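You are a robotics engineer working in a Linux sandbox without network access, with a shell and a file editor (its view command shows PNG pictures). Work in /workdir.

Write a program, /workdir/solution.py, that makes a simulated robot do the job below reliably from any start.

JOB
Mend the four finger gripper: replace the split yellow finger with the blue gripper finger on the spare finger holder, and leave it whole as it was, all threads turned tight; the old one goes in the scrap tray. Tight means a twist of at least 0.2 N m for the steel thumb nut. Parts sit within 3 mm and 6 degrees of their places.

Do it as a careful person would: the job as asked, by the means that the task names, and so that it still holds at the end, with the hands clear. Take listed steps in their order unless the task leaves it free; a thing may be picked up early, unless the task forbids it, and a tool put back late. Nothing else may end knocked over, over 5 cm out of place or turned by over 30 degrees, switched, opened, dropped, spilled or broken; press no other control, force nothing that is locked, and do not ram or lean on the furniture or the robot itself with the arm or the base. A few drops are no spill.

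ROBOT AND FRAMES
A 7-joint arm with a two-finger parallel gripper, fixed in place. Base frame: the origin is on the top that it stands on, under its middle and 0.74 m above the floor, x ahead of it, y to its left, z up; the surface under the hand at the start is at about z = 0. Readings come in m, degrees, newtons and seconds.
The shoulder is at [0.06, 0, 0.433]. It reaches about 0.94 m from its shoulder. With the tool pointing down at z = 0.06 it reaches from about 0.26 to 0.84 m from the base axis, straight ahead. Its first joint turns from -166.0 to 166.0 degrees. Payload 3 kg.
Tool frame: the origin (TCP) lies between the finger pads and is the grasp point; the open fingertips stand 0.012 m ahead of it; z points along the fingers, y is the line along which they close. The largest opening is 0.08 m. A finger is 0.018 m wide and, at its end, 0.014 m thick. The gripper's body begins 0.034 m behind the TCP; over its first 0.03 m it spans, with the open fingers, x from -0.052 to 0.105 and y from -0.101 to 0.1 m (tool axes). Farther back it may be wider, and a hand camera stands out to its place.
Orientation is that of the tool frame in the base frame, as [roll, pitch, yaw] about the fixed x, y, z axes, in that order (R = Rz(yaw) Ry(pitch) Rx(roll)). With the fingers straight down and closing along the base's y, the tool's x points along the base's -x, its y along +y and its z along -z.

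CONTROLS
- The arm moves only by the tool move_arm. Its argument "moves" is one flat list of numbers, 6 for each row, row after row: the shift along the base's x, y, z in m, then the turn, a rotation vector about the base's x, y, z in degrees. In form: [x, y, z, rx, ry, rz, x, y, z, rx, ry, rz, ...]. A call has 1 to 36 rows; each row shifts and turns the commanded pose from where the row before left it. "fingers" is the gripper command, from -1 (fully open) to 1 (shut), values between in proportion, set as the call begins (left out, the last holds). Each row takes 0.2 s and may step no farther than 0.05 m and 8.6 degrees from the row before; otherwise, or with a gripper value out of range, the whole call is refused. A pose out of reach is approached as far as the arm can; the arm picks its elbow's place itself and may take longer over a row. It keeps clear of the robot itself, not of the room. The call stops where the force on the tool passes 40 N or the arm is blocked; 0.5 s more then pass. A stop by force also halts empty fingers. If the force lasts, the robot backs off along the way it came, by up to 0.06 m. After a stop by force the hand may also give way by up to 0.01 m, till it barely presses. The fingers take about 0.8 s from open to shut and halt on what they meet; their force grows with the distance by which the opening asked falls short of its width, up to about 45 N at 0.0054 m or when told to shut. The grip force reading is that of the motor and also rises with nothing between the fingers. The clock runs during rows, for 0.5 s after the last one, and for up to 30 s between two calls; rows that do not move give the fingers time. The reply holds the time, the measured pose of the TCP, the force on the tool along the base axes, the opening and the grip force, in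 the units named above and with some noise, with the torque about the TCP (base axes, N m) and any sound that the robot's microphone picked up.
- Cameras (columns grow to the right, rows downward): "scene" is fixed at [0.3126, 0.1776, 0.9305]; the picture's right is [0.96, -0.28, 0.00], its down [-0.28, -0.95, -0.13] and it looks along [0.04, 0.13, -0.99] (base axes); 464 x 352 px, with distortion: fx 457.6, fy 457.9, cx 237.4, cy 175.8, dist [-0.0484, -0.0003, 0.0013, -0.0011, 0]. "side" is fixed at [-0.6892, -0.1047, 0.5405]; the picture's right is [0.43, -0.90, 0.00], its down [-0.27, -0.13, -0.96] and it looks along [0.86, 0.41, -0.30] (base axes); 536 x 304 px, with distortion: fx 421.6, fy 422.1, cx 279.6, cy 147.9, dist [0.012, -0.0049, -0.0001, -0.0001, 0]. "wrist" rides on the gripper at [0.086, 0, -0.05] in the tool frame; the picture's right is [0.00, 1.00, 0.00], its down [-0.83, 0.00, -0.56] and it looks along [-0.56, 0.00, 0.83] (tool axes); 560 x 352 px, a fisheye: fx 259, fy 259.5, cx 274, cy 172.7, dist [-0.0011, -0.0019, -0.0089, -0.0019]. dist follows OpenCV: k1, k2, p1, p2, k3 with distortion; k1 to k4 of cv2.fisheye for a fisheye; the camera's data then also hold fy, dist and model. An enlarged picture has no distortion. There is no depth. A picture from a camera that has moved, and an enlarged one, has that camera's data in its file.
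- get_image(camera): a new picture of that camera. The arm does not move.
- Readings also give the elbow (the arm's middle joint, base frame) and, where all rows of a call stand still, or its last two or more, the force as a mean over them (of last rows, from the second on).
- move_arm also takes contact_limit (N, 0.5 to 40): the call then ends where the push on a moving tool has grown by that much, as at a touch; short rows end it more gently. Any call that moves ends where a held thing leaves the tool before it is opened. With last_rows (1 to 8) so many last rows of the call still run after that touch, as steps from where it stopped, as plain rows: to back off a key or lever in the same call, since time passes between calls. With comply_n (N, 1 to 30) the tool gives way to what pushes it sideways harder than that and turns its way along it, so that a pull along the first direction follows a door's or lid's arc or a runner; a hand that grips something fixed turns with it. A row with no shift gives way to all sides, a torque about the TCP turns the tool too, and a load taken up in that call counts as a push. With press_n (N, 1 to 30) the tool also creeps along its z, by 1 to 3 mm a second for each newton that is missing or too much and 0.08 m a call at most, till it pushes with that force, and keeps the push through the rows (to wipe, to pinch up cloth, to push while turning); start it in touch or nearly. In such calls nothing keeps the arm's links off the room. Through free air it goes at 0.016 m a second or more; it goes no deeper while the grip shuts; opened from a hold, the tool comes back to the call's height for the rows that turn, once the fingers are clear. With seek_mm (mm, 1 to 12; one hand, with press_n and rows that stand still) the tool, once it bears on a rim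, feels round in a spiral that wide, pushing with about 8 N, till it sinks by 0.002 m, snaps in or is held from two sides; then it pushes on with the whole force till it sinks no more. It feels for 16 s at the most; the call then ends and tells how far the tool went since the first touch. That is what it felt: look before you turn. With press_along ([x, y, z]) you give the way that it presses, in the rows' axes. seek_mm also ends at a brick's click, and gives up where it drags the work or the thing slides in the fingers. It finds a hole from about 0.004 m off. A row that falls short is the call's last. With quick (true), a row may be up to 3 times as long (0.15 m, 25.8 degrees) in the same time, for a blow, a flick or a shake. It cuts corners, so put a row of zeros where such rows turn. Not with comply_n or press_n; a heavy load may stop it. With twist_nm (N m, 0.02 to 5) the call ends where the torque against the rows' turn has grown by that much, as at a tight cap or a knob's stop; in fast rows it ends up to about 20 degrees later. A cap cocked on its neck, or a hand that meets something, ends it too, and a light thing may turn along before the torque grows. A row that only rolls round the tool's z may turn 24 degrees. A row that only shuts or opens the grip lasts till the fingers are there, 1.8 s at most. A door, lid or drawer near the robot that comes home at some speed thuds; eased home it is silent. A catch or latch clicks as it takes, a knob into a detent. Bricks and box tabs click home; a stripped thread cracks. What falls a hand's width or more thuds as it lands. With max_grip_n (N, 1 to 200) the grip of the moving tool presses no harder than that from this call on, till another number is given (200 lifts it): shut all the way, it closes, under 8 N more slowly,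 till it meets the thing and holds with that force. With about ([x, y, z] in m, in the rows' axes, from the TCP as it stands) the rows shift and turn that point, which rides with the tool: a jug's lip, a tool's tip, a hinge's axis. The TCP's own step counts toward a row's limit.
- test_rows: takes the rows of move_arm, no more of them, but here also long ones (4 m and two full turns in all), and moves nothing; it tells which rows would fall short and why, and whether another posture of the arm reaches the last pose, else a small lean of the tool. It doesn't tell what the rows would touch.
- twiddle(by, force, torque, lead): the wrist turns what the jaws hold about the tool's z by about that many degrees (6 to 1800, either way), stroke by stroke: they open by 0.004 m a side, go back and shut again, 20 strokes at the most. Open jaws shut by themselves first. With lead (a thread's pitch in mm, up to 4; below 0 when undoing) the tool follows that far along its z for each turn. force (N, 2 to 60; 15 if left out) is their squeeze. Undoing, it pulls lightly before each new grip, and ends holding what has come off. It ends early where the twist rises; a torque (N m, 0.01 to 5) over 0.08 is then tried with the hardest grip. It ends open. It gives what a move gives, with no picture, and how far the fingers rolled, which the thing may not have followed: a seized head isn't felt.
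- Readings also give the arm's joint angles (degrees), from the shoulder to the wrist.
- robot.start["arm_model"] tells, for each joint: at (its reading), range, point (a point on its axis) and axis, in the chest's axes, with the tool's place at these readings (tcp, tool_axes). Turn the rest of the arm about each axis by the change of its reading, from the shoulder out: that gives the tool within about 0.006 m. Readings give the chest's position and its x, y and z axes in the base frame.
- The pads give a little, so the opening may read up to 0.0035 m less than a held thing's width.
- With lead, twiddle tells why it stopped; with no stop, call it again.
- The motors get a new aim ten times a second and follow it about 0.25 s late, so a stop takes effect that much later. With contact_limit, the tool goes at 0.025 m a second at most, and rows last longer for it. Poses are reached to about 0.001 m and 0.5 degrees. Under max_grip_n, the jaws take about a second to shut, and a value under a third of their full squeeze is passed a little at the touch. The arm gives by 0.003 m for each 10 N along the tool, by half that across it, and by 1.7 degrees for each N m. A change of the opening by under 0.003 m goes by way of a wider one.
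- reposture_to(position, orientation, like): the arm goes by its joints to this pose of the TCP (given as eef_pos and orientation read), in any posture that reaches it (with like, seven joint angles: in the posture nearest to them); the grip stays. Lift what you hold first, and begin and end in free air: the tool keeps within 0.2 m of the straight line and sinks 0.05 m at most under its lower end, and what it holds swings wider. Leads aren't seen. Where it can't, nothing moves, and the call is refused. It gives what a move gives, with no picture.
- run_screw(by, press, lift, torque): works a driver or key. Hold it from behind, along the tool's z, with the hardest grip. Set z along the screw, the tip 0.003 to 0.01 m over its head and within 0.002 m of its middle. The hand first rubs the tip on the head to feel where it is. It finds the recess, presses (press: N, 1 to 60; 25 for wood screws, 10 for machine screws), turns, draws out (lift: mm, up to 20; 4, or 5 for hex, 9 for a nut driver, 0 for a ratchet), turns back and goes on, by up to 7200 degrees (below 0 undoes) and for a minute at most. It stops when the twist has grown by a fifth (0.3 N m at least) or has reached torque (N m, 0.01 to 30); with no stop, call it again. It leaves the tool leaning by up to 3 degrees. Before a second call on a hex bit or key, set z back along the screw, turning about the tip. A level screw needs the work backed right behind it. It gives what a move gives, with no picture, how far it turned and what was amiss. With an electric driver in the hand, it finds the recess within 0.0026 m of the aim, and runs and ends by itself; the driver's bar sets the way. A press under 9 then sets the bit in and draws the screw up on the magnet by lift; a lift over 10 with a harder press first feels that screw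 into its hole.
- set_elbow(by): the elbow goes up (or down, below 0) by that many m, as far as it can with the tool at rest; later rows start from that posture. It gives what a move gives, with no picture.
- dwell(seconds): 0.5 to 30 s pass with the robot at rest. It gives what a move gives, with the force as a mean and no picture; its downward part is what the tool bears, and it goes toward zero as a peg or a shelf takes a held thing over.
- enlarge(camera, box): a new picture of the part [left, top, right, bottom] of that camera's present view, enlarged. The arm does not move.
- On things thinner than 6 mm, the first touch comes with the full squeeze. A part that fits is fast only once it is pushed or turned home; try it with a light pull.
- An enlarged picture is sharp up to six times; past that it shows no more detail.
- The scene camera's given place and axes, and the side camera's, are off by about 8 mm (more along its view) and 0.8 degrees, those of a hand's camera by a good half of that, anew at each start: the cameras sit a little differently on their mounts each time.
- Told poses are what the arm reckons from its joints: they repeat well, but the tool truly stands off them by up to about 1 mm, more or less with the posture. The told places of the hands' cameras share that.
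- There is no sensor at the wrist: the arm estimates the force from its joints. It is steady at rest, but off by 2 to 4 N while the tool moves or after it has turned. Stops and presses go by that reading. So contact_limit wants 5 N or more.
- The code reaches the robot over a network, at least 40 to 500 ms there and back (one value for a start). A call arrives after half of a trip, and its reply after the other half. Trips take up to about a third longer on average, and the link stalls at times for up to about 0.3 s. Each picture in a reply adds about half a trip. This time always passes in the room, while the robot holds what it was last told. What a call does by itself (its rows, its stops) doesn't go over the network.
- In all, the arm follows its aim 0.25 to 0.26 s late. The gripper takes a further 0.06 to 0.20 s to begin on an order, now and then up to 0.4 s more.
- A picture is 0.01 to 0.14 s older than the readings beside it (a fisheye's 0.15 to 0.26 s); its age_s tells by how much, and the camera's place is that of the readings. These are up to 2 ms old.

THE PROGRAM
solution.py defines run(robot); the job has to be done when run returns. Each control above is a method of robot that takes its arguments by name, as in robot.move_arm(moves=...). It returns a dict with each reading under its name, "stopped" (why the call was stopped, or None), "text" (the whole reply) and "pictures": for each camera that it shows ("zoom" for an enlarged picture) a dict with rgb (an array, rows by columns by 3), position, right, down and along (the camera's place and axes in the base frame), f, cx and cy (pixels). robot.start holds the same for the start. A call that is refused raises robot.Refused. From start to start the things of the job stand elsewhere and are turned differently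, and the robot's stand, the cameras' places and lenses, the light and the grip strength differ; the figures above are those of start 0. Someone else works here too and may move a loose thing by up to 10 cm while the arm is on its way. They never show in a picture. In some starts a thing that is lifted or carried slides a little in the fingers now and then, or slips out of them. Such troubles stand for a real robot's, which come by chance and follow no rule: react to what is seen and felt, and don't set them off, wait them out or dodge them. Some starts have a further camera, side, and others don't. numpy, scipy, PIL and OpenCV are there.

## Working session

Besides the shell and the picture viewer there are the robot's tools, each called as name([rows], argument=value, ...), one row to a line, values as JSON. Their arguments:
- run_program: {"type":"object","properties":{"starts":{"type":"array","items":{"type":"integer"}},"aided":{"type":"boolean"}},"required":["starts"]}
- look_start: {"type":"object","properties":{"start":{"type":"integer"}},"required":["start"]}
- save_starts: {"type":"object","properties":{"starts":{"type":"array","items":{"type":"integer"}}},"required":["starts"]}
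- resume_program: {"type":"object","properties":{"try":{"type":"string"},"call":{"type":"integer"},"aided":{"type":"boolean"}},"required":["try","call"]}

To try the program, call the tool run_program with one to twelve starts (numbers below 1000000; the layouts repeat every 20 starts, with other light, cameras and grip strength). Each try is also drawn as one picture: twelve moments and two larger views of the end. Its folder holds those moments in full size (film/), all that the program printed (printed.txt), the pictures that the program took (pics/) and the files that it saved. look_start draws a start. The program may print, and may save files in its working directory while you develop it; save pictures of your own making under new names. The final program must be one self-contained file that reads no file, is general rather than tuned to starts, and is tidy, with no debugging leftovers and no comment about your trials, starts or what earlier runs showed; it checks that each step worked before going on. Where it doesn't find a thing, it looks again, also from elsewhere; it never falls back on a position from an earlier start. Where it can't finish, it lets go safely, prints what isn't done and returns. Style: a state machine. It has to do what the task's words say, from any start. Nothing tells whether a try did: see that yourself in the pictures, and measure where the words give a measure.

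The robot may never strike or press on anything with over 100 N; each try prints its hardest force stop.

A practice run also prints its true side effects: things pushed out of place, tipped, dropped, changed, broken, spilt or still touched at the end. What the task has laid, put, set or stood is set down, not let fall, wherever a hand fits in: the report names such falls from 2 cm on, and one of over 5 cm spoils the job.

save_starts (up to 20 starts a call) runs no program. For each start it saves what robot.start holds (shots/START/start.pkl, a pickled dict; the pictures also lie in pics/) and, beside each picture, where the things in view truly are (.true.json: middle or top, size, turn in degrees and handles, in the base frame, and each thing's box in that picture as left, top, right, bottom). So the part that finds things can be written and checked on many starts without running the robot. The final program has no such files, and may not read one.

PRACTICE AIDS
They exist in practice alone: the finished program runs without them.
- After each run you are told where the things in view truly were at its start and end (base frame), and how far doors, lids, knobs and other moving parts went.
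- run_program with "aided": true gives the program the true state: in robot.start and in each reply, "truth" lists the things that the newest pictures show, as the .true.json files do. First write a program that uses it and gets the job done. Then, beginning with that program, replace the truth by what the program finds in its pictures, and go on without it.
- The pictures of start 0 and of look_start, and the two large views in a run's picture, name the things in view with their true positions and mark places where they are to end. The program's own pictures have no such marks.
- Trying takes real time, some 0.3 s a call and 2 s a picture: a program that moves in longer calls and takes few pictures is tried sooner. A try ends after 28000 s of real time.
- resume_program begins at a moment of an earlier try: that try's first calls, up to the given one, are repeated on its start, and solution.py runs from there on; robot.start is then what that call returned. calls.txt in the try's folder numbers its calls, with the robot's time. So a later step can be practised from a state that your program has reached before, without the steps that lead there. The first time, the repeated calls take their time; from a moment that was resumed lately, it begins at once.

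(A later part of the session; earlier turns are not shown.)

```bash
cd /workdir && cat src/60_pilot.py src/70_plans.py
```

```text
# ---------------------------------------------------------------- finding ways

SHOULDER = np.array([0.06, 0.0])
POST = np.array([-0.17, 0.175])
HIGH = 0.34       # the hand is above everything on the bench
LOW = 0.115       # the hand and its load are above any loose part
DROOP = 0.25      # slope by which a held part may sag in the jaws
EASE = 6.0        # degrees that a joint keeps from its limits


def arc(start, goal, spin, bulge):
    """Poses from start to goal that go round the robot, turning by a further `spin` degrees and bulging to the left."""
    first, last = (complex(*(end[:2, 3] - SHOULDER)) for end in (start, goal))
    turn = difference(start, goal)[1]
    count = int(max(np.hypot(apart(start, goal), 2 * bulge) / 0.013, np.linalg.norm(turn + spin * UP) / 6)) + 1
    steps = []
    for share in np.arange(count + 1) / count:
        point = first * (last / first) ** np.sin(share * np.pi / 2) ** 2
        point += 1j * np.exp(1j * np.angle(last - first)) * bulge * np.sin(share * np.pi)
        step = yawed(spin * share) @ pose(turn=turn * share) @ start
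        step[:2, 3] = SHOULDER + (point.real, point.imag)
        steps.append(step)
    return steps


class Pilot:
    """Knows what stands on the bench, and takes the hand from place to place clear of it."""

    def __init__(self, arm, start):
        self.arm, self.model = arm, Kinematics(start)
        self.fixtures, self.parts = [(STAND, SAME)], []
        self.leaflet = None
        self.held, self.grasp = None, None      # the part in the jaws and its pose in the tool frame

    def things(self, *but):
        known = [part for part in self.parts if (part.mounted or not part.lost) and part is not self.held and part not in but]
        return self.fixtures + [(part.shape, part.place) for part in known]

    def missing(self):
        return [part for part in self.parts if part.lost and part is not self.held]

    def gap(self, points, *but):
        """Distance from the points to the nearest thing, up to 3 cm."""
        things = self.things(*but) + ([] if self.leaflet is None else [(LEAFLET, self.leaflet)])
        return min(shape.gap(apply(inverse(place), points)) for shape, place in things)

    def hand(self, tool, opening):
        """Points on the palm and on the jaws."""
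        return apply(tool, PALM.cloud(0.007)), np.vstack([apply(place, JAW.cloud(0.004)) for _, place in jaws(tool, opening)])

    def tightness(self, tool, opening, *but):
        """From 0 to 1, how tight the room is for the hand to come straight down to this pose; None if there is none."""
        palm, tips = self.hand(tool, opening)
        least = palm[:, 2].min()
        if tips[:, 2].min() < 0.0005:
            return None
        for rise in (0, 0.015, 0.03, 0.05, 0.07, 0.09, 0.12):
            least = min(least, self.gap(palm + rise * UP, *but))
            if least < (0.0002 if self.held else 0.0015) or self.gap(tips + (rise + 0.002) * UP, *but) < 0.002:
                return None
        return max(0.0, 1 - least / 0.02) ** 2

    def is_free(self, tool, load, *but):
        """Whether the hand may pass here with its load, a part and its pose in the tool frame."""
        points = self.hand(tool, 0.05 if load else self.arm.opening + 0.02)
        if load:
            cloud = apply(tool @ load[1], load[0].shape.cloud(0.005))
            slope = 0.8 if load[0].lost else DROOP
            points += (cloud - slope * np.linalg.norm(cloud[:, :2] - tool[:2, 3], axis=1, keepdims=True) * UP,)
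            but += (load[0],)
        points = np.vstack(points)
        return points[:, 2].min() > (HIGH - 0.045 if self.leaflet is None else LOW) and self.gap(points, *but) > 0.011

    @property
    def load(self):
        return self.held and (self.held, self.grasp)

    def routes(self, start, goal, load):
        """Free ways, the lowest first: straight up or down, across or round what is between, and straight to the goal.

        After them come those on which the hand turns the long way round.
        """
        turn = difference(start, goal)[1][2]
        for spin in (0, -360 * np.sign(turn))[:1 + (abs(turn) > 60)]:
            arcs = {bulge: arc(start, goal, spin, bulge) for bulge in (0, 0.1, -0.1)[:3 if apart(start, goal) > 0.1 else 1]}
            for z, bulge in product(np.arange(min(start[2, 3], goal[2, 3]), HIGH + 0.1, 0.012), list(arcs)):
                steps = [at_height(step, z) for step in arcs.get(bulge, ())]
                if steps and all(self.is_free(step, load) for first in (3, 1, 2, 0) for step in steps[first::4]):
                    del arcs[bulge]
                    yield [steps[0], *steps, steps[-1], goal]

    def link_room(self, joints):
        """The room that elbow, forearm and wrist have, on the scale of EASE."""
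        balls = self.model.links(joints)
        gaps = [balls[..., 2] - 0.03, np.linalg.norm(balls[..., :2] - POST, axis=2) - 0.025]
        if self.leaflet is not None:
            _, y, z = np.moveaxis(apply(inverse(self.leaflet), balls), -1, 0)
            gaps += [y + 0.19, 0.84 * y + 0.54 * z]
        for shape, place in self.things():
            if shape in (FINGER, STAND):
                local = apply(inverse(place), balls)
                gaps.append(np.linalg.norm(local - np.clip(local, *shape.extent), axis=2))
        return np.minimum(400 * (np.min(gaps, (0, 2)) - LINK), 1000 * self.model.fold_room(joints))

    def ease(self, joints, poses):
        """For each posture, how well it keeps from limits, sudden swings and things while the tool follows the poses."""
        ease = np.full(len(joints), 99.0)
        for step in along(poses, 0.02, 6.5):
            if not (ease > 0).any():
                break
            moved, reached = self.model.solve(joints, step, 3)
            ease = np.minimum.reduce([ease, self.model.margin(moved), np.where(reached, 99, -99),
                                      25 - np.abs(moved - joints).max(1), self.link_room(moved)])
            joints = moved
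        return ease

    def direct_way(self, goal, onward):
        """A way to the goal, from which the arm can go on through `onward`, without a change of posture."""
        tool, joints = self.arm.tool, self.arm.joints[None]
        needed = np.clip(self.ease(joints, [tool, tool])[0] - 1, 0, EASE / 2 if self.held else EASE)
        return next((way for way in self.routes(tool, goal, self.load) if self.ease(joints, [tool, *way, *onward])[0] > needed), None)

    def can_swing(self, start, end, sag=0.0):
        """Whether arm and hand stay free as the joints go straight from start to end, also if the hand sags."""
        line = np.linspace(start, end, int(np.abs(end - start).max() / 6) + 12)
        room, tools = self.link_room(line), self.model.forward(line[1:-1])[0]
        return room.min() > min(0, room[0] - 1) and all(self.is_free(raised(tool, -sag), self.load) for tool in tools)

    def risen(self, joints):
        """How far the hand can easily go straight up from this posture while it is among things, and the posture then."""
        tool, best = self.model.tool_at(joints), (0.0, joints)
        for rise in np.arange(0.01, min(0.055, HIGH - 0.1 - tool[2, 3]), 0.01):
            if self.ease(joints[None], [tool, raised(tool, rise)])[0] < EASE / 2:
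                break
            best = rise, self.model.solve(joints[None], raised(tool, rise), 5)[0][0]
        return best

    def lifted(self, joints):
        """A posture near this one, and freely reached from it, that has the hand high up. None if there is none."""
        here = self.model.tool_at(joints)[:3, 3]
        if here[2] > HIGH - 0.02:
            return joints
        tries = np.random.default_rng(0).normal(joints, (8, 25, 8, 15, 8, 20, 1), (3000, 7))
        tries = tries[(self.model.margin(tries) > EASE) & (self.link_room(tries) > EASE)]
        early, end = (self.model.forward(joints + share * (tries - joints))[0][:, :3, 3] - here for share in (0.3, 1.0))
        order = np.argsort(8 * np.linalg.norm(early[:, :2], axis=1) + np.linalg.norm(end, axis=1) + 0.001 * np.linalg.norm(tries - joints, axis=1))
        return next((high for high in tries[order][here[2] + end[order, 2] > HIGH - 0.015][:30] if self.can_swing(joints, high)), None)

    def postures_for(self, goal, onward):
        """Postures at the goal from which the arm can go on through `onward`, the best first."""
        postures = self.model.postures(goal)
        ease = self.ease(postures, [goal, goal, *onward])
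        order = np.argsort(0.01 * np.abs(postures - self.arm.joints).max(1) + 0.05 * np.abs(postures[:, 2]) - np.minimum(ease, 18))
        return postures[order][ease[order] > EASE]

    def swing_to(self, joints):
        """Takes the joints straight to this posture, in steps too short for a detour. False if one is refused."""
        widest = np.abs(joints - self.arm.joints).max()
        steps = np.linspace(self.arm.joints, joints, int(widest / 15) + 2)[1:]
        return widest < 5 or all(self.arm.reposture(self.model.tool_at(step), step) for step in steps)

    def change_posture(self, goal, onward):
        """Goes to the goal by the joints, over two high postures, into one that suits `onward`. False if there is none."""
        arm = self.arm
        for joints in self.postures_for(goal, onward)[:20]:
            if not self.is_free(arm.tool, self.load):
                arm.follow(next(self.routes(arm.tool, arm.tool, self.load), [arm.tool])[:1])
            (rise, start), (_, end) = self.risen(arm.joints), self.risen(joints)
            if (top := self.lifted(start)) is None:
                break
            if (over := self.lifted(end)) is not None and self.can_swing(top, over, 0.04):
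                arm.follow([raised(arm.tool, rise)])
                if all(map(self.swing_to, (top, over, end))):
                    arm.follow([at_height(goal, arm.tool[2, 3]), goal])
                    return True
        return False

    def go(self, choices):
        """Goes to the first of the choices (cost, goal, onward poses, ...) that the arm can manage, and returns that choice.

        A change of posture counts as a further cost, a high one with a part in the jaws: from up there it would fall far.
        """
        def ways(cost, *rest):
            return [(cost + extra, extra, (cost, *rest)) for extra in (0.0, 5.0 if self.held else 0.6)]

        for _, reposture, choice in in_order(choices, ways):
            if reposture:
                if self.change_posture(*choice[1:3]):
                    return choice
            elif way := self.direct_way(*choice[1:3]):
                self.arm.follow(way)
                return choice
        raise Trouble("the arm has no way to get there")

    def go_to_see(self, point, distance, leans, earlier=(), thing=None):
        """Takes the camera to where it has a clear view of the point, from another side than in the earlier views."""
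        choices = []
        target = point + 0.012 * np.vstack([np.eye(3), -np.eye(3)[:2]])
        present = heading(self.arm.tool[:3, 0])
        for turn, lean in product((0, 35, -35, 70, -70, 105, -105, 140, -140, 180), leans):
            for further in np.arange(0, 0.3, 0.025):
                tool = self.arm.facing(point, present + turn, lean, distance + further)
                if self.is_free(tool, self.load):
                    view = View(self.arm.wrist_picture, tool @ self.arm.mount)
                    screens = self.things(thing) + ([(self.held.shape, tool @ self.grasp)] if self.held else [])
                    likeness = max([unit(point - view.eye) @ unit(point - other.eye) for other in earlier], default=0)
                    cost = 2 * view.hidden(target, screens, 0).mean() + 8 * max(0, likeness - 0.8) + abs(turn) / 200 + 5 * further
                    choices.append((cost, tool, [raised(tool, 0.05)]))
                    break
        self.go(sorted(choices, key=HEAD))


# ---------------------------------------------------------------- choosing grips and places

SLACK = 0.014     # by how much the jaws open wider than a part
SWEEP = 34.0      # degrees that the hand turns a nut to either side


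def tip_depth(lean):
    """How far the jaws reach below the grasp point."""
    return 0.012 * np.cos(np.radians(lean)) + 0.009 * abs(np.sin(np.radians(lean)))


class Planner:
    """Lists ways to grip a part and to put it down, each with a cost, the cheapest first."""

    def __init__(self, pilot, eyes, tray):
        self.pilot, self.eyes, self.tray = pilot, eyes, tray
        self.kept = None        # place on the table that is kept free for the plate

    def keep_room_for(self, plate):
        for _, tool, width in self.grips(plate, False):
            grasp = inverse(tool) @ plate.place
            for _, place in islice(self.on_table(plate, tool, grasp, width), 20):
                put = place @ inverse(grasp)
                if len(self.pilot.postures_for(raised(put, 0.12), [put])):
                    self.kept = place
                    return

    def inward(self, part):
        """The hand's yaw at a stud: with the camera over the gripper, the palm leans clear of its fingers."""
        return heading(self.eyes.base[:3, 3] - part.seat[:3, 3])

    def above(self, tool, load, least):
        """The pose over `tool`, at least `least` higher, at which hand and load are above all loose parts."""
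        lowest = min(points[:, 2].min() for points in self.pilot.hand(tool, 0))
        if load:
            sag = DROOP * apart(tool, tool @ load[1]) * 1.5
            least, lowest = least + sag, min(lowest, load[0].shape.bottom(tool @ load[1]) - sag)
        return raised(tool, max(least, LOW + 0.004 - lowest))

    def sweep(self, part, tool):
        """The poses that the hand goes through if it turns the part here."""
        at_stud = part.kind is THUMB_NUT and apart(tool, part.seat) < 0.015
        return [tool, spun(tool, SWEEP), spun(tool, -SWEEP), tool] if at_stud else [tool]

    def tightness(self, part, tool, width, *but):
        """The tightest of the hand's poses when it works on the part here; None if there is no room."""
        if part is self.pilot.held:
            tool = raised(tool, 0.003)      # if it has slid in the jaws, they may touch down just before it does
        tight = self.pilot.tightness(tool, width + SLACK, *but)
        for step in along(self.sweep(part, tool)[:3], 1, 5) if tight is not None else ():
            if self.pilot.gap(self.pilot.hand(step, 0)[0], *but) < 0.0035:
                return None
        return tight

    def grips(self, part, to_turn_over):
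        """Cost, tool pose and width of each free grip on the part."""
        place, options = part.place, []
        cloud = apply(place, part.shape.cloud(0.005))
        usual = self.inward(part) if part.round else heading(SHOULDER - place[:2, 3])
        for point, closing, width, cost in part.kind.holds:
            centre = apply(place, point)
            bottom = cloud[np.linalg.norm(cloud[:, :2] - centre[:2], axis=1) < 0.02, 2].min()
            if closing is None and abs(place[2, 2]) > 0.8:
                yaws = usual + np.arange(0, 360, 180 if part.mounted else 7.5)
            else:
                line = unit(np.cross(place[:3, 2], UP)) if closing is None else place[:3, :3] @ closing
                yaws = heading(line) + np.array((90, -90) if abs(line[2]) < 0.4 else ())
            leans = (-26, -15, 35, 46, 0, 18) if to_turn_over else part.kind.lean + np.arange(-50, 41, 5)
            for (column, yaw), (row, lean) in product(enumerate(yaws), enumerate(leans)):
                tool = hand_pose((*centre[:2], max(centre[2] + part.kind.rise * (not to_turn_over), bottom + 0.0012 + tip_depth(lean))), yaw, lean)
                awkward = abs(wrap(yaw - usual)) / 120 + 4 * (len(yaws) > 2 and column % 4 > 0)
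                if not to_turn_over:
                    behind = (part.shape.middle(place) - centre)[:2] @ tool[:2, 0] < -0.03
                    awkward += abs(abs(lean) - part.kind.lean) / 10 + 1.5 * (lean < 0) + 2 * behind + 4 * (row % 2)
                options.append((cost + awkward, tool, width))

        def if_free(cost, tool, width):
            tight = self.tightness(part, tool, width, part if to_turn_over else None)
            if tight is not None and len(self.pilot.postures_for(self.above(tool, None, 0.05), self.sweep(part, tool))):
                yield cost + tight, tool, width

        return in_order(sorted(options, key=HEAD), if_free)

    def with_room(self, part, grasp, width, options, gap=0.0, weight=1.0):
        """Those of the options (cost, place) at which the part keeps `gap` from other things and the hand has room."""
        def if_free(cost, place):
            if not gap or self.pilot.gap(apply(raised(place, 0.005), part.shape.cloud(0.005)), part) >= gap:
                if (tight := self.tightness(part, place @ inverse(grasp), width, part)) is not None:
                    yield cost + weight * tight, place

        return in_order(sorted(options, key=HEAD), if_free)

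    def on_seat(self, part, tool, grasp, width):
        if tilt_of(tool @ grasp) > 30:
            return []
        options = [(0.0, part.seat)]
        if part.round:
            turn = self.inward(part) - heading((part.seat @ inverse(grasp))[:3, 0])
            options = [(extra / 180, spun(part.seat, turn + extra)) for extra in (0, 180)]
        return self.with_room(part, grasp, width, options)

    def in_tray(self, part, tool, grasp, width):
        options, held = [], tool @ grasp
        for spin in range(-180, 180, 30):
            place = spun(levelled(held) if tilt_of(held) < 30 else held, spin)
            place = pose(self.tray.place[:3, 3] - part.shape.middle(place)) @ place
            options.append((abs(spin) / 90, raised(place, TRAY_FLOOR - part.shape.bottom(place))))
        return self.with_room(part, grasp, width, options, 0.004)

    def on_table(self, part, tool, grasp, width):
        """Places on the bare table near by. A part that lies wrongly comes to rest one quarter turn nearer to upright.

        If this grip doesn't allow for that, it is moved as it lies, to where there is room for a better one.
        """
        held = tool @ grasp
        turned = self.turned_over(part, tool, grasp, width) if tilt_of(held) > 30 else None
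        rest = held if tilt_of(held) > 30 else levelled(held)
        rest = raised(rest, -part.shape.bottom(rest)) if turned is None else turned
        steps = np.arange(-0.4, 0.41, 0.02)
        spots = apply(self.eyes.base, [(x, y, 0) for x in steps for y in steps]) * (1, 1, 0)
        costs = 7 * np.linalg.norm(spots[:, :2] - held[:2, 3], axis=1)
        costs += 12 * np.maximum(0, 0.12 - np.linalg.norm(spots - self.tray.place[:3, 3], axis=1))
        if turned is None and tilt_of(held) > 30:
            costs += 6 + 100 * np.maximum(0, 0.06 - np.linalg.norm(spots[:, :2] - part.place[:2, 3], axis=1))
        if part.shape is FINGER:
            costs += 30 * np.maximum(0, 0.18 - np.linalg.norm(spots - self.eyes.base[:3, 3], axis=1))
        if part.kind is not RETAINER:
            costs += 8 * np.maximum(0, apply(inverse(self.pilot.leaflet), spots)[:, 1] - 0.12)      # away from the table's edge
            if self.kept is not None:
                beside = (np.abs(apply(inverse(self.kept), spots)[:, :2]) - (0.102, 0.045)).max(1)
                costs += np.interp(beside, (0.035, 0.04, 0.1), (5, 1, 0))
        options = []
        for spin in (0, 30, -30, 60, -60, 90, -90):
            place = pose((*-rest[:2, 3], 0)) @ spun(rest, spin)
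            room = self.eyes.map.room(apply(place, part.shape.vertices[::3]) + spots[:, None]).min(1)
            reach = np.linalg.norm(spots[:, :2] + (place @ inverse(grasp))[:2, 3] - SHOULDER, axis=1)
            total = costs + abs(spin) / 90 + 30 * np.maximum(0, 0.05 - room) + 15 * np.maximum(0, np.abs(reach - 0.5) - 0.12)
            options += [(total[i], pose(spots[i]) @ place) for i in np.flatnonzero((room > 0.012) & (np.abs(reach - 0.52) < 0.24))]
        return self.with_room(part, grasp, width, options, 0.02 if part.kind is RETAINER else 0.029, weight=6.0)

    def turned_over(self, part, tool, grasp, width):
        """The pose just over the table from which the part, let go, settles a quarter turn nearer to upright."""
        wanted = 90 if tilt_of(tool @ grasp) > 135 else 0
        lean = np.degrees(np.arctan2(tool[2, 0], -tool[2, 2]))
        options = []
        for new_lean in range(-60, 81, 2):
            turned = tool @ pose(turn=(0, new_lean - lean, 0))
            short = abs(tilt_of(turned @ grasp) - wanted)
            palm, tips = self.pilot.hand(turned, width + SLACK)
            bottom = part.shape.bottom(turned @ grasp)
            floor = min(bottom, palm[:, 2].min() - 0.0035, tips[:, 2].min() - 0.001)
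            if short < (3 if part.shape is FINGER else 20 if wanted == 0 else 14) and bottom - floor < 0.007:
                options.append((short + 1500 * (bottom - floor), raised(turned @ grasp, -floor)))
        return min(options, key=HEAD, default=(0, None))[1]
```

```bash
cd /workdir && cat src/10_geom.py src/20_kin.py src/30_shapes.py src/55_arm.py
```

```text
"""Mends the four finger gripper: takes it apart, scraps the split finger, fits the spare, closes it again."""

import copy
from contextlib import suppress
from dataclasses import dataclass
from functools import cached_property, lru_cache
from itertools import islice, product
from operator import itemgetter

import cv2
import numpy as np
from scipy import ndimage
from scipy.spatial import ConvexHull
from scipy.spatial.transform import Rotation

UP = np.array([0.0, 0.0, 1.0])
SAME = np.eye(4)
HEAD = itemgetter(0)


class Trouble(Exception):
    """A step did not work out."""


class Slipped(Trouble):
    """The held part has left the jaws."""


# ---------------------------------------------------------------- geometry

def pose(position=(0, 0, 0), turn=(0, 0, 0)):
    """4 x 4 transform from a position and a rotation vector in degrees."""
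    matrix = np.eye(4)
    matrix[:3, :3] = Rotation.from_rotvec(turn, degrees=True).as_matrix()
    matrix[:3, 3] = position
    return matrix


def yawed(degrees, position=(0, 0, 0)):
    return pose(position, (0, 0, degrees))


def hand_pose(position, yaw, lean=0.0):
    """Tool pointing down, its camera towards `yaw` and raised by `lean`."""
    return yawed(yaw, position) @ pose(turn=(180, 0, 0)) @ pose(turn=(0, lean, 0))


def raised(matrix, height):
    return pose(height * UP) @ matrix


def at_height(matrix, z):
    return raised(matrix, z - matrix[2, 3])


def inverse(matrix):
    return np.linalg.inv(matrix)


def apply(matrix, points):
    return np.asarray(points, float) @ matrix[:3, :3].T + matrix[:3, 3]


def heading(vector):
    return np.degrees(np.arctan2(vector[1], vector[0]))


def spun(matrix, degrees):
    """Turned about the vertical through its own origin."""
    return yawed(degrees, matrix[:3, 3]) @ pose(-matrix[:3, 3]) @ matrix


def tilt_of(matrix):
    return np.degrees(np.arccos(np.clip(matrix[2, 2], -1, 1)))


def levelled(place):
    """Upright, by the least turn."""
    axis = np.cross(place[:3, 2], UP)
    return pose(place[:3, 3], unit(axis) * tilt_of(place)) @ pose(-place[:3, 3]) @ place


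def wrap(degrees, period=360.0):
    return (degrees + period / 2) % period - period / 2


def difference(a, b):
    """Shift (m) and turn (rotation vector, degrees) that lead from pose a to pose b."""
    turn = Rotation.from_matrix(b[:3, :3] @ a[:3, :3].T).as_rotvec(degrees=True)
    return b[:3, 3] - a[:3, 3], turn


def apart(a, b):
    """Level distance between two poses."""
    return np.linalg.norm(a[:2, 3] - b[:2, 3])


def between(a, b, stride, swing):
    """Poses after a up to b, at most `stride` m and `swing` degrees apart."""
    shift, turn = difference(a, b)
    count = int(max(1, np.ceil(np.linalg.norm(shift) / stride), np.ceil(np.linalg.norm(turn) / swing)))
    steps = []
    for share in np.arange(1, count + 1) / count:
        step = pose(turn=turn * share) @ a
        step[:3, 3] = a[:3, 3] + shift * share
        steps.append(step)
    return steps


def along(poses, stride, swing):
    steps = []
    for a, b in zip(poses, poses[1:]):
        steps += between(a, b, stride, swing)
    return steps


def in_order(options, variants):
    """The variants of the options, the cheapest first, worked out only as far as they are needed.

    Options and variants begin with their cost. The options come in order, and none costs more than its variants.
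    """
    waiting = []
    for option in options:
        while waiting and waiting[0][0] <= option[0]:
            yield waiting.pop(0)
        waiting = sorted([*waiting, *variants(*option)], key=HEAD)
    yield from waiting


def unit(vectors):
    return vectors / np.maximum(np.linalg.norm(vectors, axis=-1, keepdims=True), 1e-12)


# ---------------------------------------------------------------- arm model

LINK = 0.06


class Kinematics:
    """The arm's joints, for many postures at once."""

    def __init__(self, start):
        model, chest = start["arm_model"], np.array(start["chest position"])
        self.rest = np.array(model["at"])
        self.low, self.high = np.array(model["range"], float).T
        self.low[3] = max(self.low[3], 42)      # a straighter elbow leaves no reach in hand
        self.points = np.array(model["point"]) + chest
        self.axes = unit(np.array(model["axis"]))
        self.cross = np.array([np.cross(np.eye(3), axis) for axis in self.axes])
        self.tool = pose(np.array(model["tcp"]) + chest)
        self.tool[:3, :3] = Rotation.from_matrix(np.array(model["tool_axes"]).T).as_matrix()

    def forward(self, joints):
        """Tool poses, points on the joint axes, and the axes."""
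        angles = np.radians(joints - self.rest)[:, :, None, None]
        turns = np.eye(3) + np.sin(angles) * self.cross + (1 - np.cos(angles)) * (self.cross @ self.cross)
        frame = np.tile(np.eye(4), (len(joints), 1, 1))
        points, axes = [], []
        for i, point in enumerate(self.points):
            points.append(frame[:, :3, :3] @ point + frame[:, :3, 3])
            axes.append(frame[:, :3, :3] @ self.axes[i])
            frame[:, :3, :3] = frame[:, :3, :3] @ turns[:, i]
            frame[:, :3, 3] = points[-1] - frame[:, :3, :3] @ point
        return frame @ self.tool, np.stack(points, 1), np.stack(axes, 1)

    def links(self, joints):
        """Middles of balls, LINK in radius, that cover elbow, forearm and wrist."""
        _, points, axes = self.forward(joints)
        elbow, wrist, flange = points[:, 3], points[:, 4], points[:, 6]
        bulge = wrist + 0.075 * axes[:, 5]
        return np.stack([points[:, 2], elbow + 0.06 * axes[:, 3], elbow - 0.06 * axes[:, 3], wrist, bulge, bulge - 0.1 * axes[:, 4],
                         wrist - 0.2 * axes[:, 4] + 0.03 * axes[:, 5], flange - 0.11 * axes[:, 6]], 1)

    def fold_room(self, joints):
        """Room between the wrist's bulge and the shoulder's housing when the arm is folded."""
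        _, points, axes = self.forward(joints)
        return np.linalg.norm(points[:, 4] + 0.075 * axes[:, 5] - points[:, 1] - 0.08 * axes[:, 1], axis=1) - 0.143

    def tool_at(self, joints):
        return self.forward(joints[None])[0][0]

    def solve(self, joints, goal, rounds):
        """Go to `goal` by the least joint motion, as the robot does. Also tells which postures got there."""
        for _ in range(rounds):
            tool, points, axes = self.forward(joints)
            turn = Rotation.from_matrix(goal[:3, :3] @ tool[:, :3, :3].transpose(0, 2, 1)).as_rotvec()
            error = np.hstack([goal[:3, 3] - tool[:, :3, 3], turn])
            columns = np.concatenate([np.cross(axes, tool[:, None, :3, 3] - points), axes], 2)
            gram = columns.transpose(0, 2, 1) @ columns + 1e-5 * np.eye(6)
            step = (columns @ np.linalg.solve(gram, error[:, :, None]))[:, :, 0]
            joints = joints + np.degrees(step * np.minimum(1, 0.4 / (np.abs(step).max(1, keepdims=True) + 1e-9)))
        return joints, np.abs(error).max(1) < 0.004

    def postures(self, goal):
        """A spread of all postures that reach `goal`."""
        random, middle = np.random.default_rng(0), (self.low + self.high) / 2
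        joints = random.uniform(self.low, self.high, (250, 7))
        for rounds, copies, slack in ((25, 4, 40), (8, 4, 15), (8, 0, 0)):
            joints, reached = self.solve(joints, goal, rounds)
            joints = wrap(joints - middle) + middle
            joints = joints[reached & (self.margin(joints) > -slack)]
            joints = joints[np.unique(np.round(joints / (10 + slack)), axis=0, return_index=True)[1]]
            joints = np.vstack([joints, *(random.normal(joints, slack) for _ in range(copies))])
        return joints

    def margin(self, joints):
        return np.minimum(joints - self.low, self.high - joints).min(1)


# ---------------------------------------------------------------- shapes

def oblong(x, y, corner=0.0, middle=(0, 0)):
    """Outline of a rectangle with half sides x and y and rounded corners."""
    angles = np.radians([a + b for a in (0, 90, 180, 270) for b in ((0, 30, 60, 90) if corner else (45,))])
    signs = np.repeat([(1, 1), (-1, 1), (-1, -1), (1, -1)], len(angles) // 4, axis=0)
    return middle + signs * (x - corner, y - corner) + corner * np.c_[np.cos(angles), np.sin(angles)]


def circle(radius, middle=(0, 0), count=24):
    angles = np.linspace(0, 2 * np.pi, count, endpoint=False)
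    return middle + radius * np.c_[np.cos(angles), np.sin(angles)]


def level(outline, *heights):
    """The outline laid at each height: an edge, or the corners of a prism."""
    return np.vstack([np.c_[outline, np.full(len(outline), z)] for z in heights])


def box(xs, ys, zs):
    return np.array([(x, y, z) for x in xs for y in ys for z in zs])


class Shape:
    """Convex solids, with the sharp edges and round flanks by which a camera can tell their pose."""

    def __init__(self, solids, edges=(), flanks=(), spacing=0.002):
        hulls = [ConvexHull(corners) for corners in solids]
        self.corners = [hull.points[hull.vertices] for hull in hulls]
        self.planes = [np.unique(hull.equations.round(6), axis=0) for hull in hulls]
        self.vertices = np.vstack(self.corners)
        self.triangles = np.vstack([hull.points[hull.simplices] for hull in hulls])
        self.extent = self.vertices.min(0), self.vertices.max(0)
        self.size = np.linalg.norm(np.subtract(*self.extent))
        points, tangents = [np.zeros((0, 3))], [np.zeros((0, 3))]
        for loop in edges:
            for a, b in zip(loop, np.roll(loop, -1, 0)):
                count = int(max(1, round(np.linalg.norm(b - a) / spacing)))
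                points.append(a + (b - a) * (np.arange(count)[:, None] + 0.5) / count)
                tangents.append(np.tile(unit(b - a), (count, 1)))
        self.edges, self.tangents = np.vstack(points), np.vstack(tangents)
        self.flanks = np.vstack([np.zeros((0, 6)), *flanks])

    def bottom(self, place):
        return apply(place, self.vertices)[:, 2].min()

    def middle(self, place):
        return apply(place, np.mean(self.extent, 0))

    @lru_cache(maxsize=None)
    def cloud(self, spacing):
        """Points spread over the surface."""
        points = []
        for a, b, c in self.triangles:
            count = int(max(np.linalg.norm([b - a, c - a, c - b], axis=1)) / spacing) + 1
            i, j = np.array([(i, j) for i in range(count + 1) for j in range(count + 1 - i)]).T / count
            points.append(a + i[:, None] * (b - a) + j[:, None] * (c - a))
        points = np.vstack(points)
        spread = points[np.unique(np.round(points / spacing), axis=0, return_index=True)[1]]
        return np.vstack([spread, self.vertices])

    def gap(self, points, within=0.03):
        """Least distance from the points to the shape, up to `within`; below 0 inside."""
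        near = points[((points > self.extent[0] - within) & (points < self.extent[1] + within)).all(1)]
        if not len(near):
            return within
        return min((near @ planes[:, :3].T + planes[:, 3]).max(1).min(initial=within) for planes in self.planes)

    def hides(self, points, eye, slack):
        """Which points lie behind the shape, grown by `slack`, as seen from the eye."""
        hidden = np.zeros(len(points), bool)
        for planes in self.planes:
            height = points @ planes[:, :3].T + planes[:, 3] - slack
            rise = (eye - points) @ planes[:, :3].T + 1e-12
            crossing = -height / rise
            hidden |= np.where(rise < 0, crossing, 0).max(1, initial=0) < np.where(rise > 0, crossing, 1).min(1, initial=1)
        return hidden


def flank(outline, *heights):
    """Outermost points of an upright round wall, each with its outward normal."""
    normals = circle(1.0, count=60)
    points = level(outline[np.argmax(normals @ outline.T, 1)], *heights)
    return np.hstack([points, level(normals, *np.zeros(len(heights)))])


def cross_outline(length, corner):
    block, bar = oblong(0.040, 0.045, 0.006), oblong(length, 0.017, corner)
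    quarter = np.vstack([bar[:4], [(0.040, 0.017)], block[:4]])
    half = np.vstack([quarter, quarter[::-1] * (-1, 1)])
    return np.vstack([half, -half]), block, bar


# The gripper to be mended, in its own frame: x along the studs' line, z up from the table.
SLOTS = [(x, y) for x in (-0.020, 0.020) for y in (-0.025, 0.025)]
STUDS = [(-0.068, 0.0), (0.068, 0.0)]
POCKET_Z, BODY_Z, PLATE_Z, SPACER_Z, NUT_Z, STUD_Z = 0.066, 0.072, 0.076, 0.085, 0.0975, 0.103


def make_plate():
    outline, block, bar = cross_outline(0.102, 0.006)
    holes = [oblong(0.0115, 0.0096, middle=(x, 1.008 * y)) for x, y in SLOTS]
    holes += [circle(0.0045, stud, 12) for stud in STUDS]
    return Shape([level(part, -0.004, 0.004) for part in (block, bar)],
                 [level(loop, z) for loop in [outline, *holes] for z in (-0.004, 0.004)], spacing=0.003)


def make_body():
    outline, block, bar = cross_outline(0.080, 0.008)
    solids = [level(block, 0.05, BODY_Z), level(bar, 0.05, BODY_Z), level(circle(0.04, count=12), 0, 0.05),
              box((-0.047, 0.047), (-0.047, 0.047), (0, 0.012)), *PORT.corners]
    pockets = [oblong(0.0135, 0.0135, middle=slot) for slot in SLOTS]
    return Shape(solids, [level(loop, BODY_Z) for loop in [outline, *pockets]])


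def make_finger():
    """Standing on its flange, the bellows towards +x."""
    def section(z, count):
        front, side = (np.interp(z, (0.012, 0.055, 0.092), sizes) for sizes in ((0.0087, 0.0083, 0.0048), (0.0105, 0.0101, 0.0075)))
        angles = np.linspace(-np.pi / 2, np.pi / 2, count)
        belly = np.c_[(front + 0.002) * np.cos(angles) - 0.002, side * np.sin(angles)]
        return np.vstack([(-0.008, 0.0004 - side), belly, (-0.008, side - 0.0004)])

    corner = np.array([(0.013, 0.008), (0.0118, 0.0118), (0.008, 0.013)])
    flange = np.vstack([apply(yawed(turn), level(corner, 0))[:, :2] for turn in (0, 90, 180, 270)])
    stem = [level(section(z, 7), z) for z in (0.006, 0.055, 0.094)] + [level(oblong(0.004, 0.004, middle=(-0.004, 0)), 0.098)]
    beads = [flank(section(z, 41), z - 0.001, z + 0.001) for z in np.linspace(0.0118, 0.0923, 8)]
    return Shape([level(flange, 0, 0.006), np.vstack(stem)], [level(flange, 0), level(flange, 0.006)], beads)


PORT = Shape([box((-0.018, -0.002), (0.03, 0.058), (0.015, 0.04))])
PLATE, BODY, FINGER = make_plate(), make_body(), make_finger()
STUD = Shape([level(circle(0.004, count=12), BODY_Z, STUD_Z)], [level(circle(0.003, count=12), STUD_Z)],
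             [flank(circle(0.004, count=60), *np.linspace(0.083, 0.1, 6))])
NUT = Shape([level(circle(0.013, count=12), -0.0025, 0.0075), level(circle(0.008, count=12), -0.0075, 0)],
            [level(circle(radius), z) for radius, z in ((0.0125, 0.0075), (0.0051, 0.0075), (0.0129, -0.002), (0.0081, -0.0075))],
            [flank(circle(0.01295, count=60), -0.001, 0.002, 0.005)])
SPACER = Shape([level(circle(0.0101, count=12), -0.005, 0.005)],
               [level(circle(radius), side * z) for radius, z in ((0.0101, 0.0042), (0.00455, 0.005)) for side in (-1, 1)],
               [flank(circle(0.0101, count=60), -0.002, 0.002)])
TRAY_FLOOR = 0.004
TRAY = Shape([level(oblong(0.075, 0.055, 0.008), 0, TRAY_FLOOR),
              *(box((side * 0.071, side * 0.075), (-0.052, 0.052), (0, 0.03)) for side in (-1, 1)),
              *(box((-0.072, 0.072), (side * 0.051, side * 0.055), (0, 0.03)) for side in (-1, 1))],
             [level(oblong(0.075, 0.055, 0.008), 0.03)], spacing=0.006)
LEAFLET = Shape([np.vstack([box((-0.6, 0.6), (0, -0.4), (0,)), box((-0.6, 0.6), (-0.175, -0.4), (0.27,))]),
                 box((-2, 2), (-0.2, -2), (0, 2))])     # with the wall behind it
STAND = Shape([box((-0.2, 0.148), (-0.222, 0.222), (0, 0.102))])

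# The robot's own hand, in the tool frame; a jaw is given for the opening 0.
PALM = Shape([box((-0.019, 0.019), (-0.102, 0.102), (-0.034, -0.06)), box((-0.03, 0.03), (-0.102, 0.102), (-0.06, -0.105)),
              box((-0.053, -0.02), (-0.016, 0.016), (-0.044, -0.082)), box((0.074, 0.106), (-0.0135, 0.0135), (-0.042, -0.075)),
              np.vstack([box((0.02, 0.03), (-0.012, 0.012), (-0.085, -0.105)), box((0.075, 0.09), (-0.012, 0.012), (-0.06, -0.08))]),
              level(circle(0.052, count=12), -0.1, -0.2)])
JAW = Shape([box((-0.009, 0.009), (0, 0.014), (-0.012, 0.012)),
             np.vstack([box((-0.009, 0.009), (0.004, 0.015), (-0.008,)), box((-0.0105, 0.0105), (0.01, 0.029), (-0.034,))])])


def jaws(tool, opening):
    return [(JAW, tool @ yawed(turn) @ pose((0, opening / 2, 0))) for turn in (0, 180)]


# ---------------------------------------------------------------- the robot

class Arm:
    """The robot's controls with its latest readings. `aim` is the pose that it was last told."""

    def __init__(self, robot):
        self.robot = robot
        self.note(robot.start)
        self.aim = self.tool
        self.wrist_picture = robot.start["pictures"]["wrist"]
        self.mount = inverse(self.tool) @ View(self.wrist_picture).frame
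        self.steady = True

    def note(self, reply):
        self.tool = pose(reply["eef_pos"])
        self.tool[:3, :3] = Rotation.from_euler("xyz", reply["orientation"], degrees=True).as_matrix()
        self.joints, self.opening = np.array(reply["joint angles"], float), reply["opening"]
        self.force, self.torque = np.array(reply["wrist_force"]), np.array(reply["ft_torque"])
        self.steady = False

    def move(self, *poses, stride=0.025, swing=8.51, wait=0, **options):
        """Goes through the poses after `wait` rows at rest. True if a limit among the options ended the move."""
        rows = [np.zeros(6)] * wait
        for step in along([self.aim, *poses], stride, swing):
            shift, turn = difference(self.aim, step)
            shift, turn = shift.round(4), turn.round(1)
            self.aim = pose(self.aim[:3, 3] + shift, turn) @ pose(-self.aim[:3, 3]) @ self.aim
            rows.append(np.r_[shift, turn])
        for first in range(0, len(rows), 36):
            reply = self.robot.move_arm(moves=np.ravel(rows[first:first + 36]).tolist(), **options)
            self.note(reply)
            if stop := reply["stopped"]:
                self.aim = self.tool
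                if "left the tool" in stop:
                    raise Slipped("the part slipped out of the jaws")
                if "asked" not in stop:
                    raise Trouble(stop)
                return True
        return False

    def follow(self, way):
        """Goes along a way through free air."""
        self.aim = self.tool
        self.move(*way, way[-1])
        shift, turn = difference(self.tool, way[-1])
        if np.linalg.norm(shift) > 0.006 or np.linalg.norm(turn) > 3:
            self.aim = self.tool
            raise Trouble("the arm fell short of its aim")

    def trim(self):
        """Takes half of the arm's present error off its next moves."""
        shift, turn = difference(self.aim, self.tool)
        self.aim = pose(self.aim[:3, 3] + shift / 2, turn / 2) @ pose(-self.aim[:3, 3]) @ self.aim

    def feel(self, z, stride, limit=6.0):
        """Goes straight up or down to height z. False if something stays in the way."""
        way = np.sign(z - self.tool[2, 3])
        for _ in range(5):
            before = self.tool[2, 3]
            if not self.move(at_height(self.aim, z), stride=stride, contact_limit=limit):
                return way * (z - self.tool[2, 3]) < 0.0014
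            if abs(self.tool[2, 3] - before) < 0.001:
                break
            stride = min(stride, 0.001)
        return False

    def spread(self, opening):
        self.move(wait=1, fingers=float(np.clip(1 - opening / 0.04, -1, 1)))

    def shut(self, squeeze):
        self.move(wait=1, fingers=1.0, max_grip_n=squeeze)
        self.move(wait=3)

    def reposture(self, goal, joints):
        orientation = Rotation.from_matrix(goal[:3, :3]).as_euler("xyz", degrees=True)
        try:
            reply = self.robot.reposture_to(position=goal[:3, 3].tolist(), orientation=orientation.tolist(), like=joints.tolist())
        except self.robot.Refused:
            return False
        self.note(reply)
        self.aim = self.tool
        if reply["stopped"]:
            raise (Slipped if "left the tool" in reply["stopped"] else Trouble)(reply["stopped"])
        return True

    def look(self, points=None, margin=0.0):
        """The wrist camera's view; if points are given, enlarged to show just them and a margin."""
        if not self.steady:
            self.note(self.robot.dwell(seconds=0.5))
            self.steady = True
        frame, screens = self.tool @ self.mount, jaws(self.tool, self.opening)
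        if points is not None:
            wide = View(self.wrist_picture, frame)
            pixels = wide.project(points)
            half = max(40, int(np.ptp(pixels, axis=0).max() / 2 + margin * wide.scale(points.mean(0))))
            if half < 150:
                middle = np.clip((pixels.min(0) + pixels.max(0)).astype(int) // 2, half, wide.size - half)
                reply = self.robot.enlarge(camera="wrist", box=np.r_[middle - half, middle + half].tolist())
                return View(reply["pictures"]["zoom"], frame, screens)
        return View(self.robot.get_image(camera="wrist")["pictures"]["wrist"], frame, screens)

    def facing(self, point, yaw, lean, distance):
        """The tool's pose at which the wrist camera faces the point from this distance."""
        tool = hand_pose((0, 0, 0), yaw, lean)
        return pose(point - apply(tool @ self.mount, (0, 0, distance))) @ tool
```

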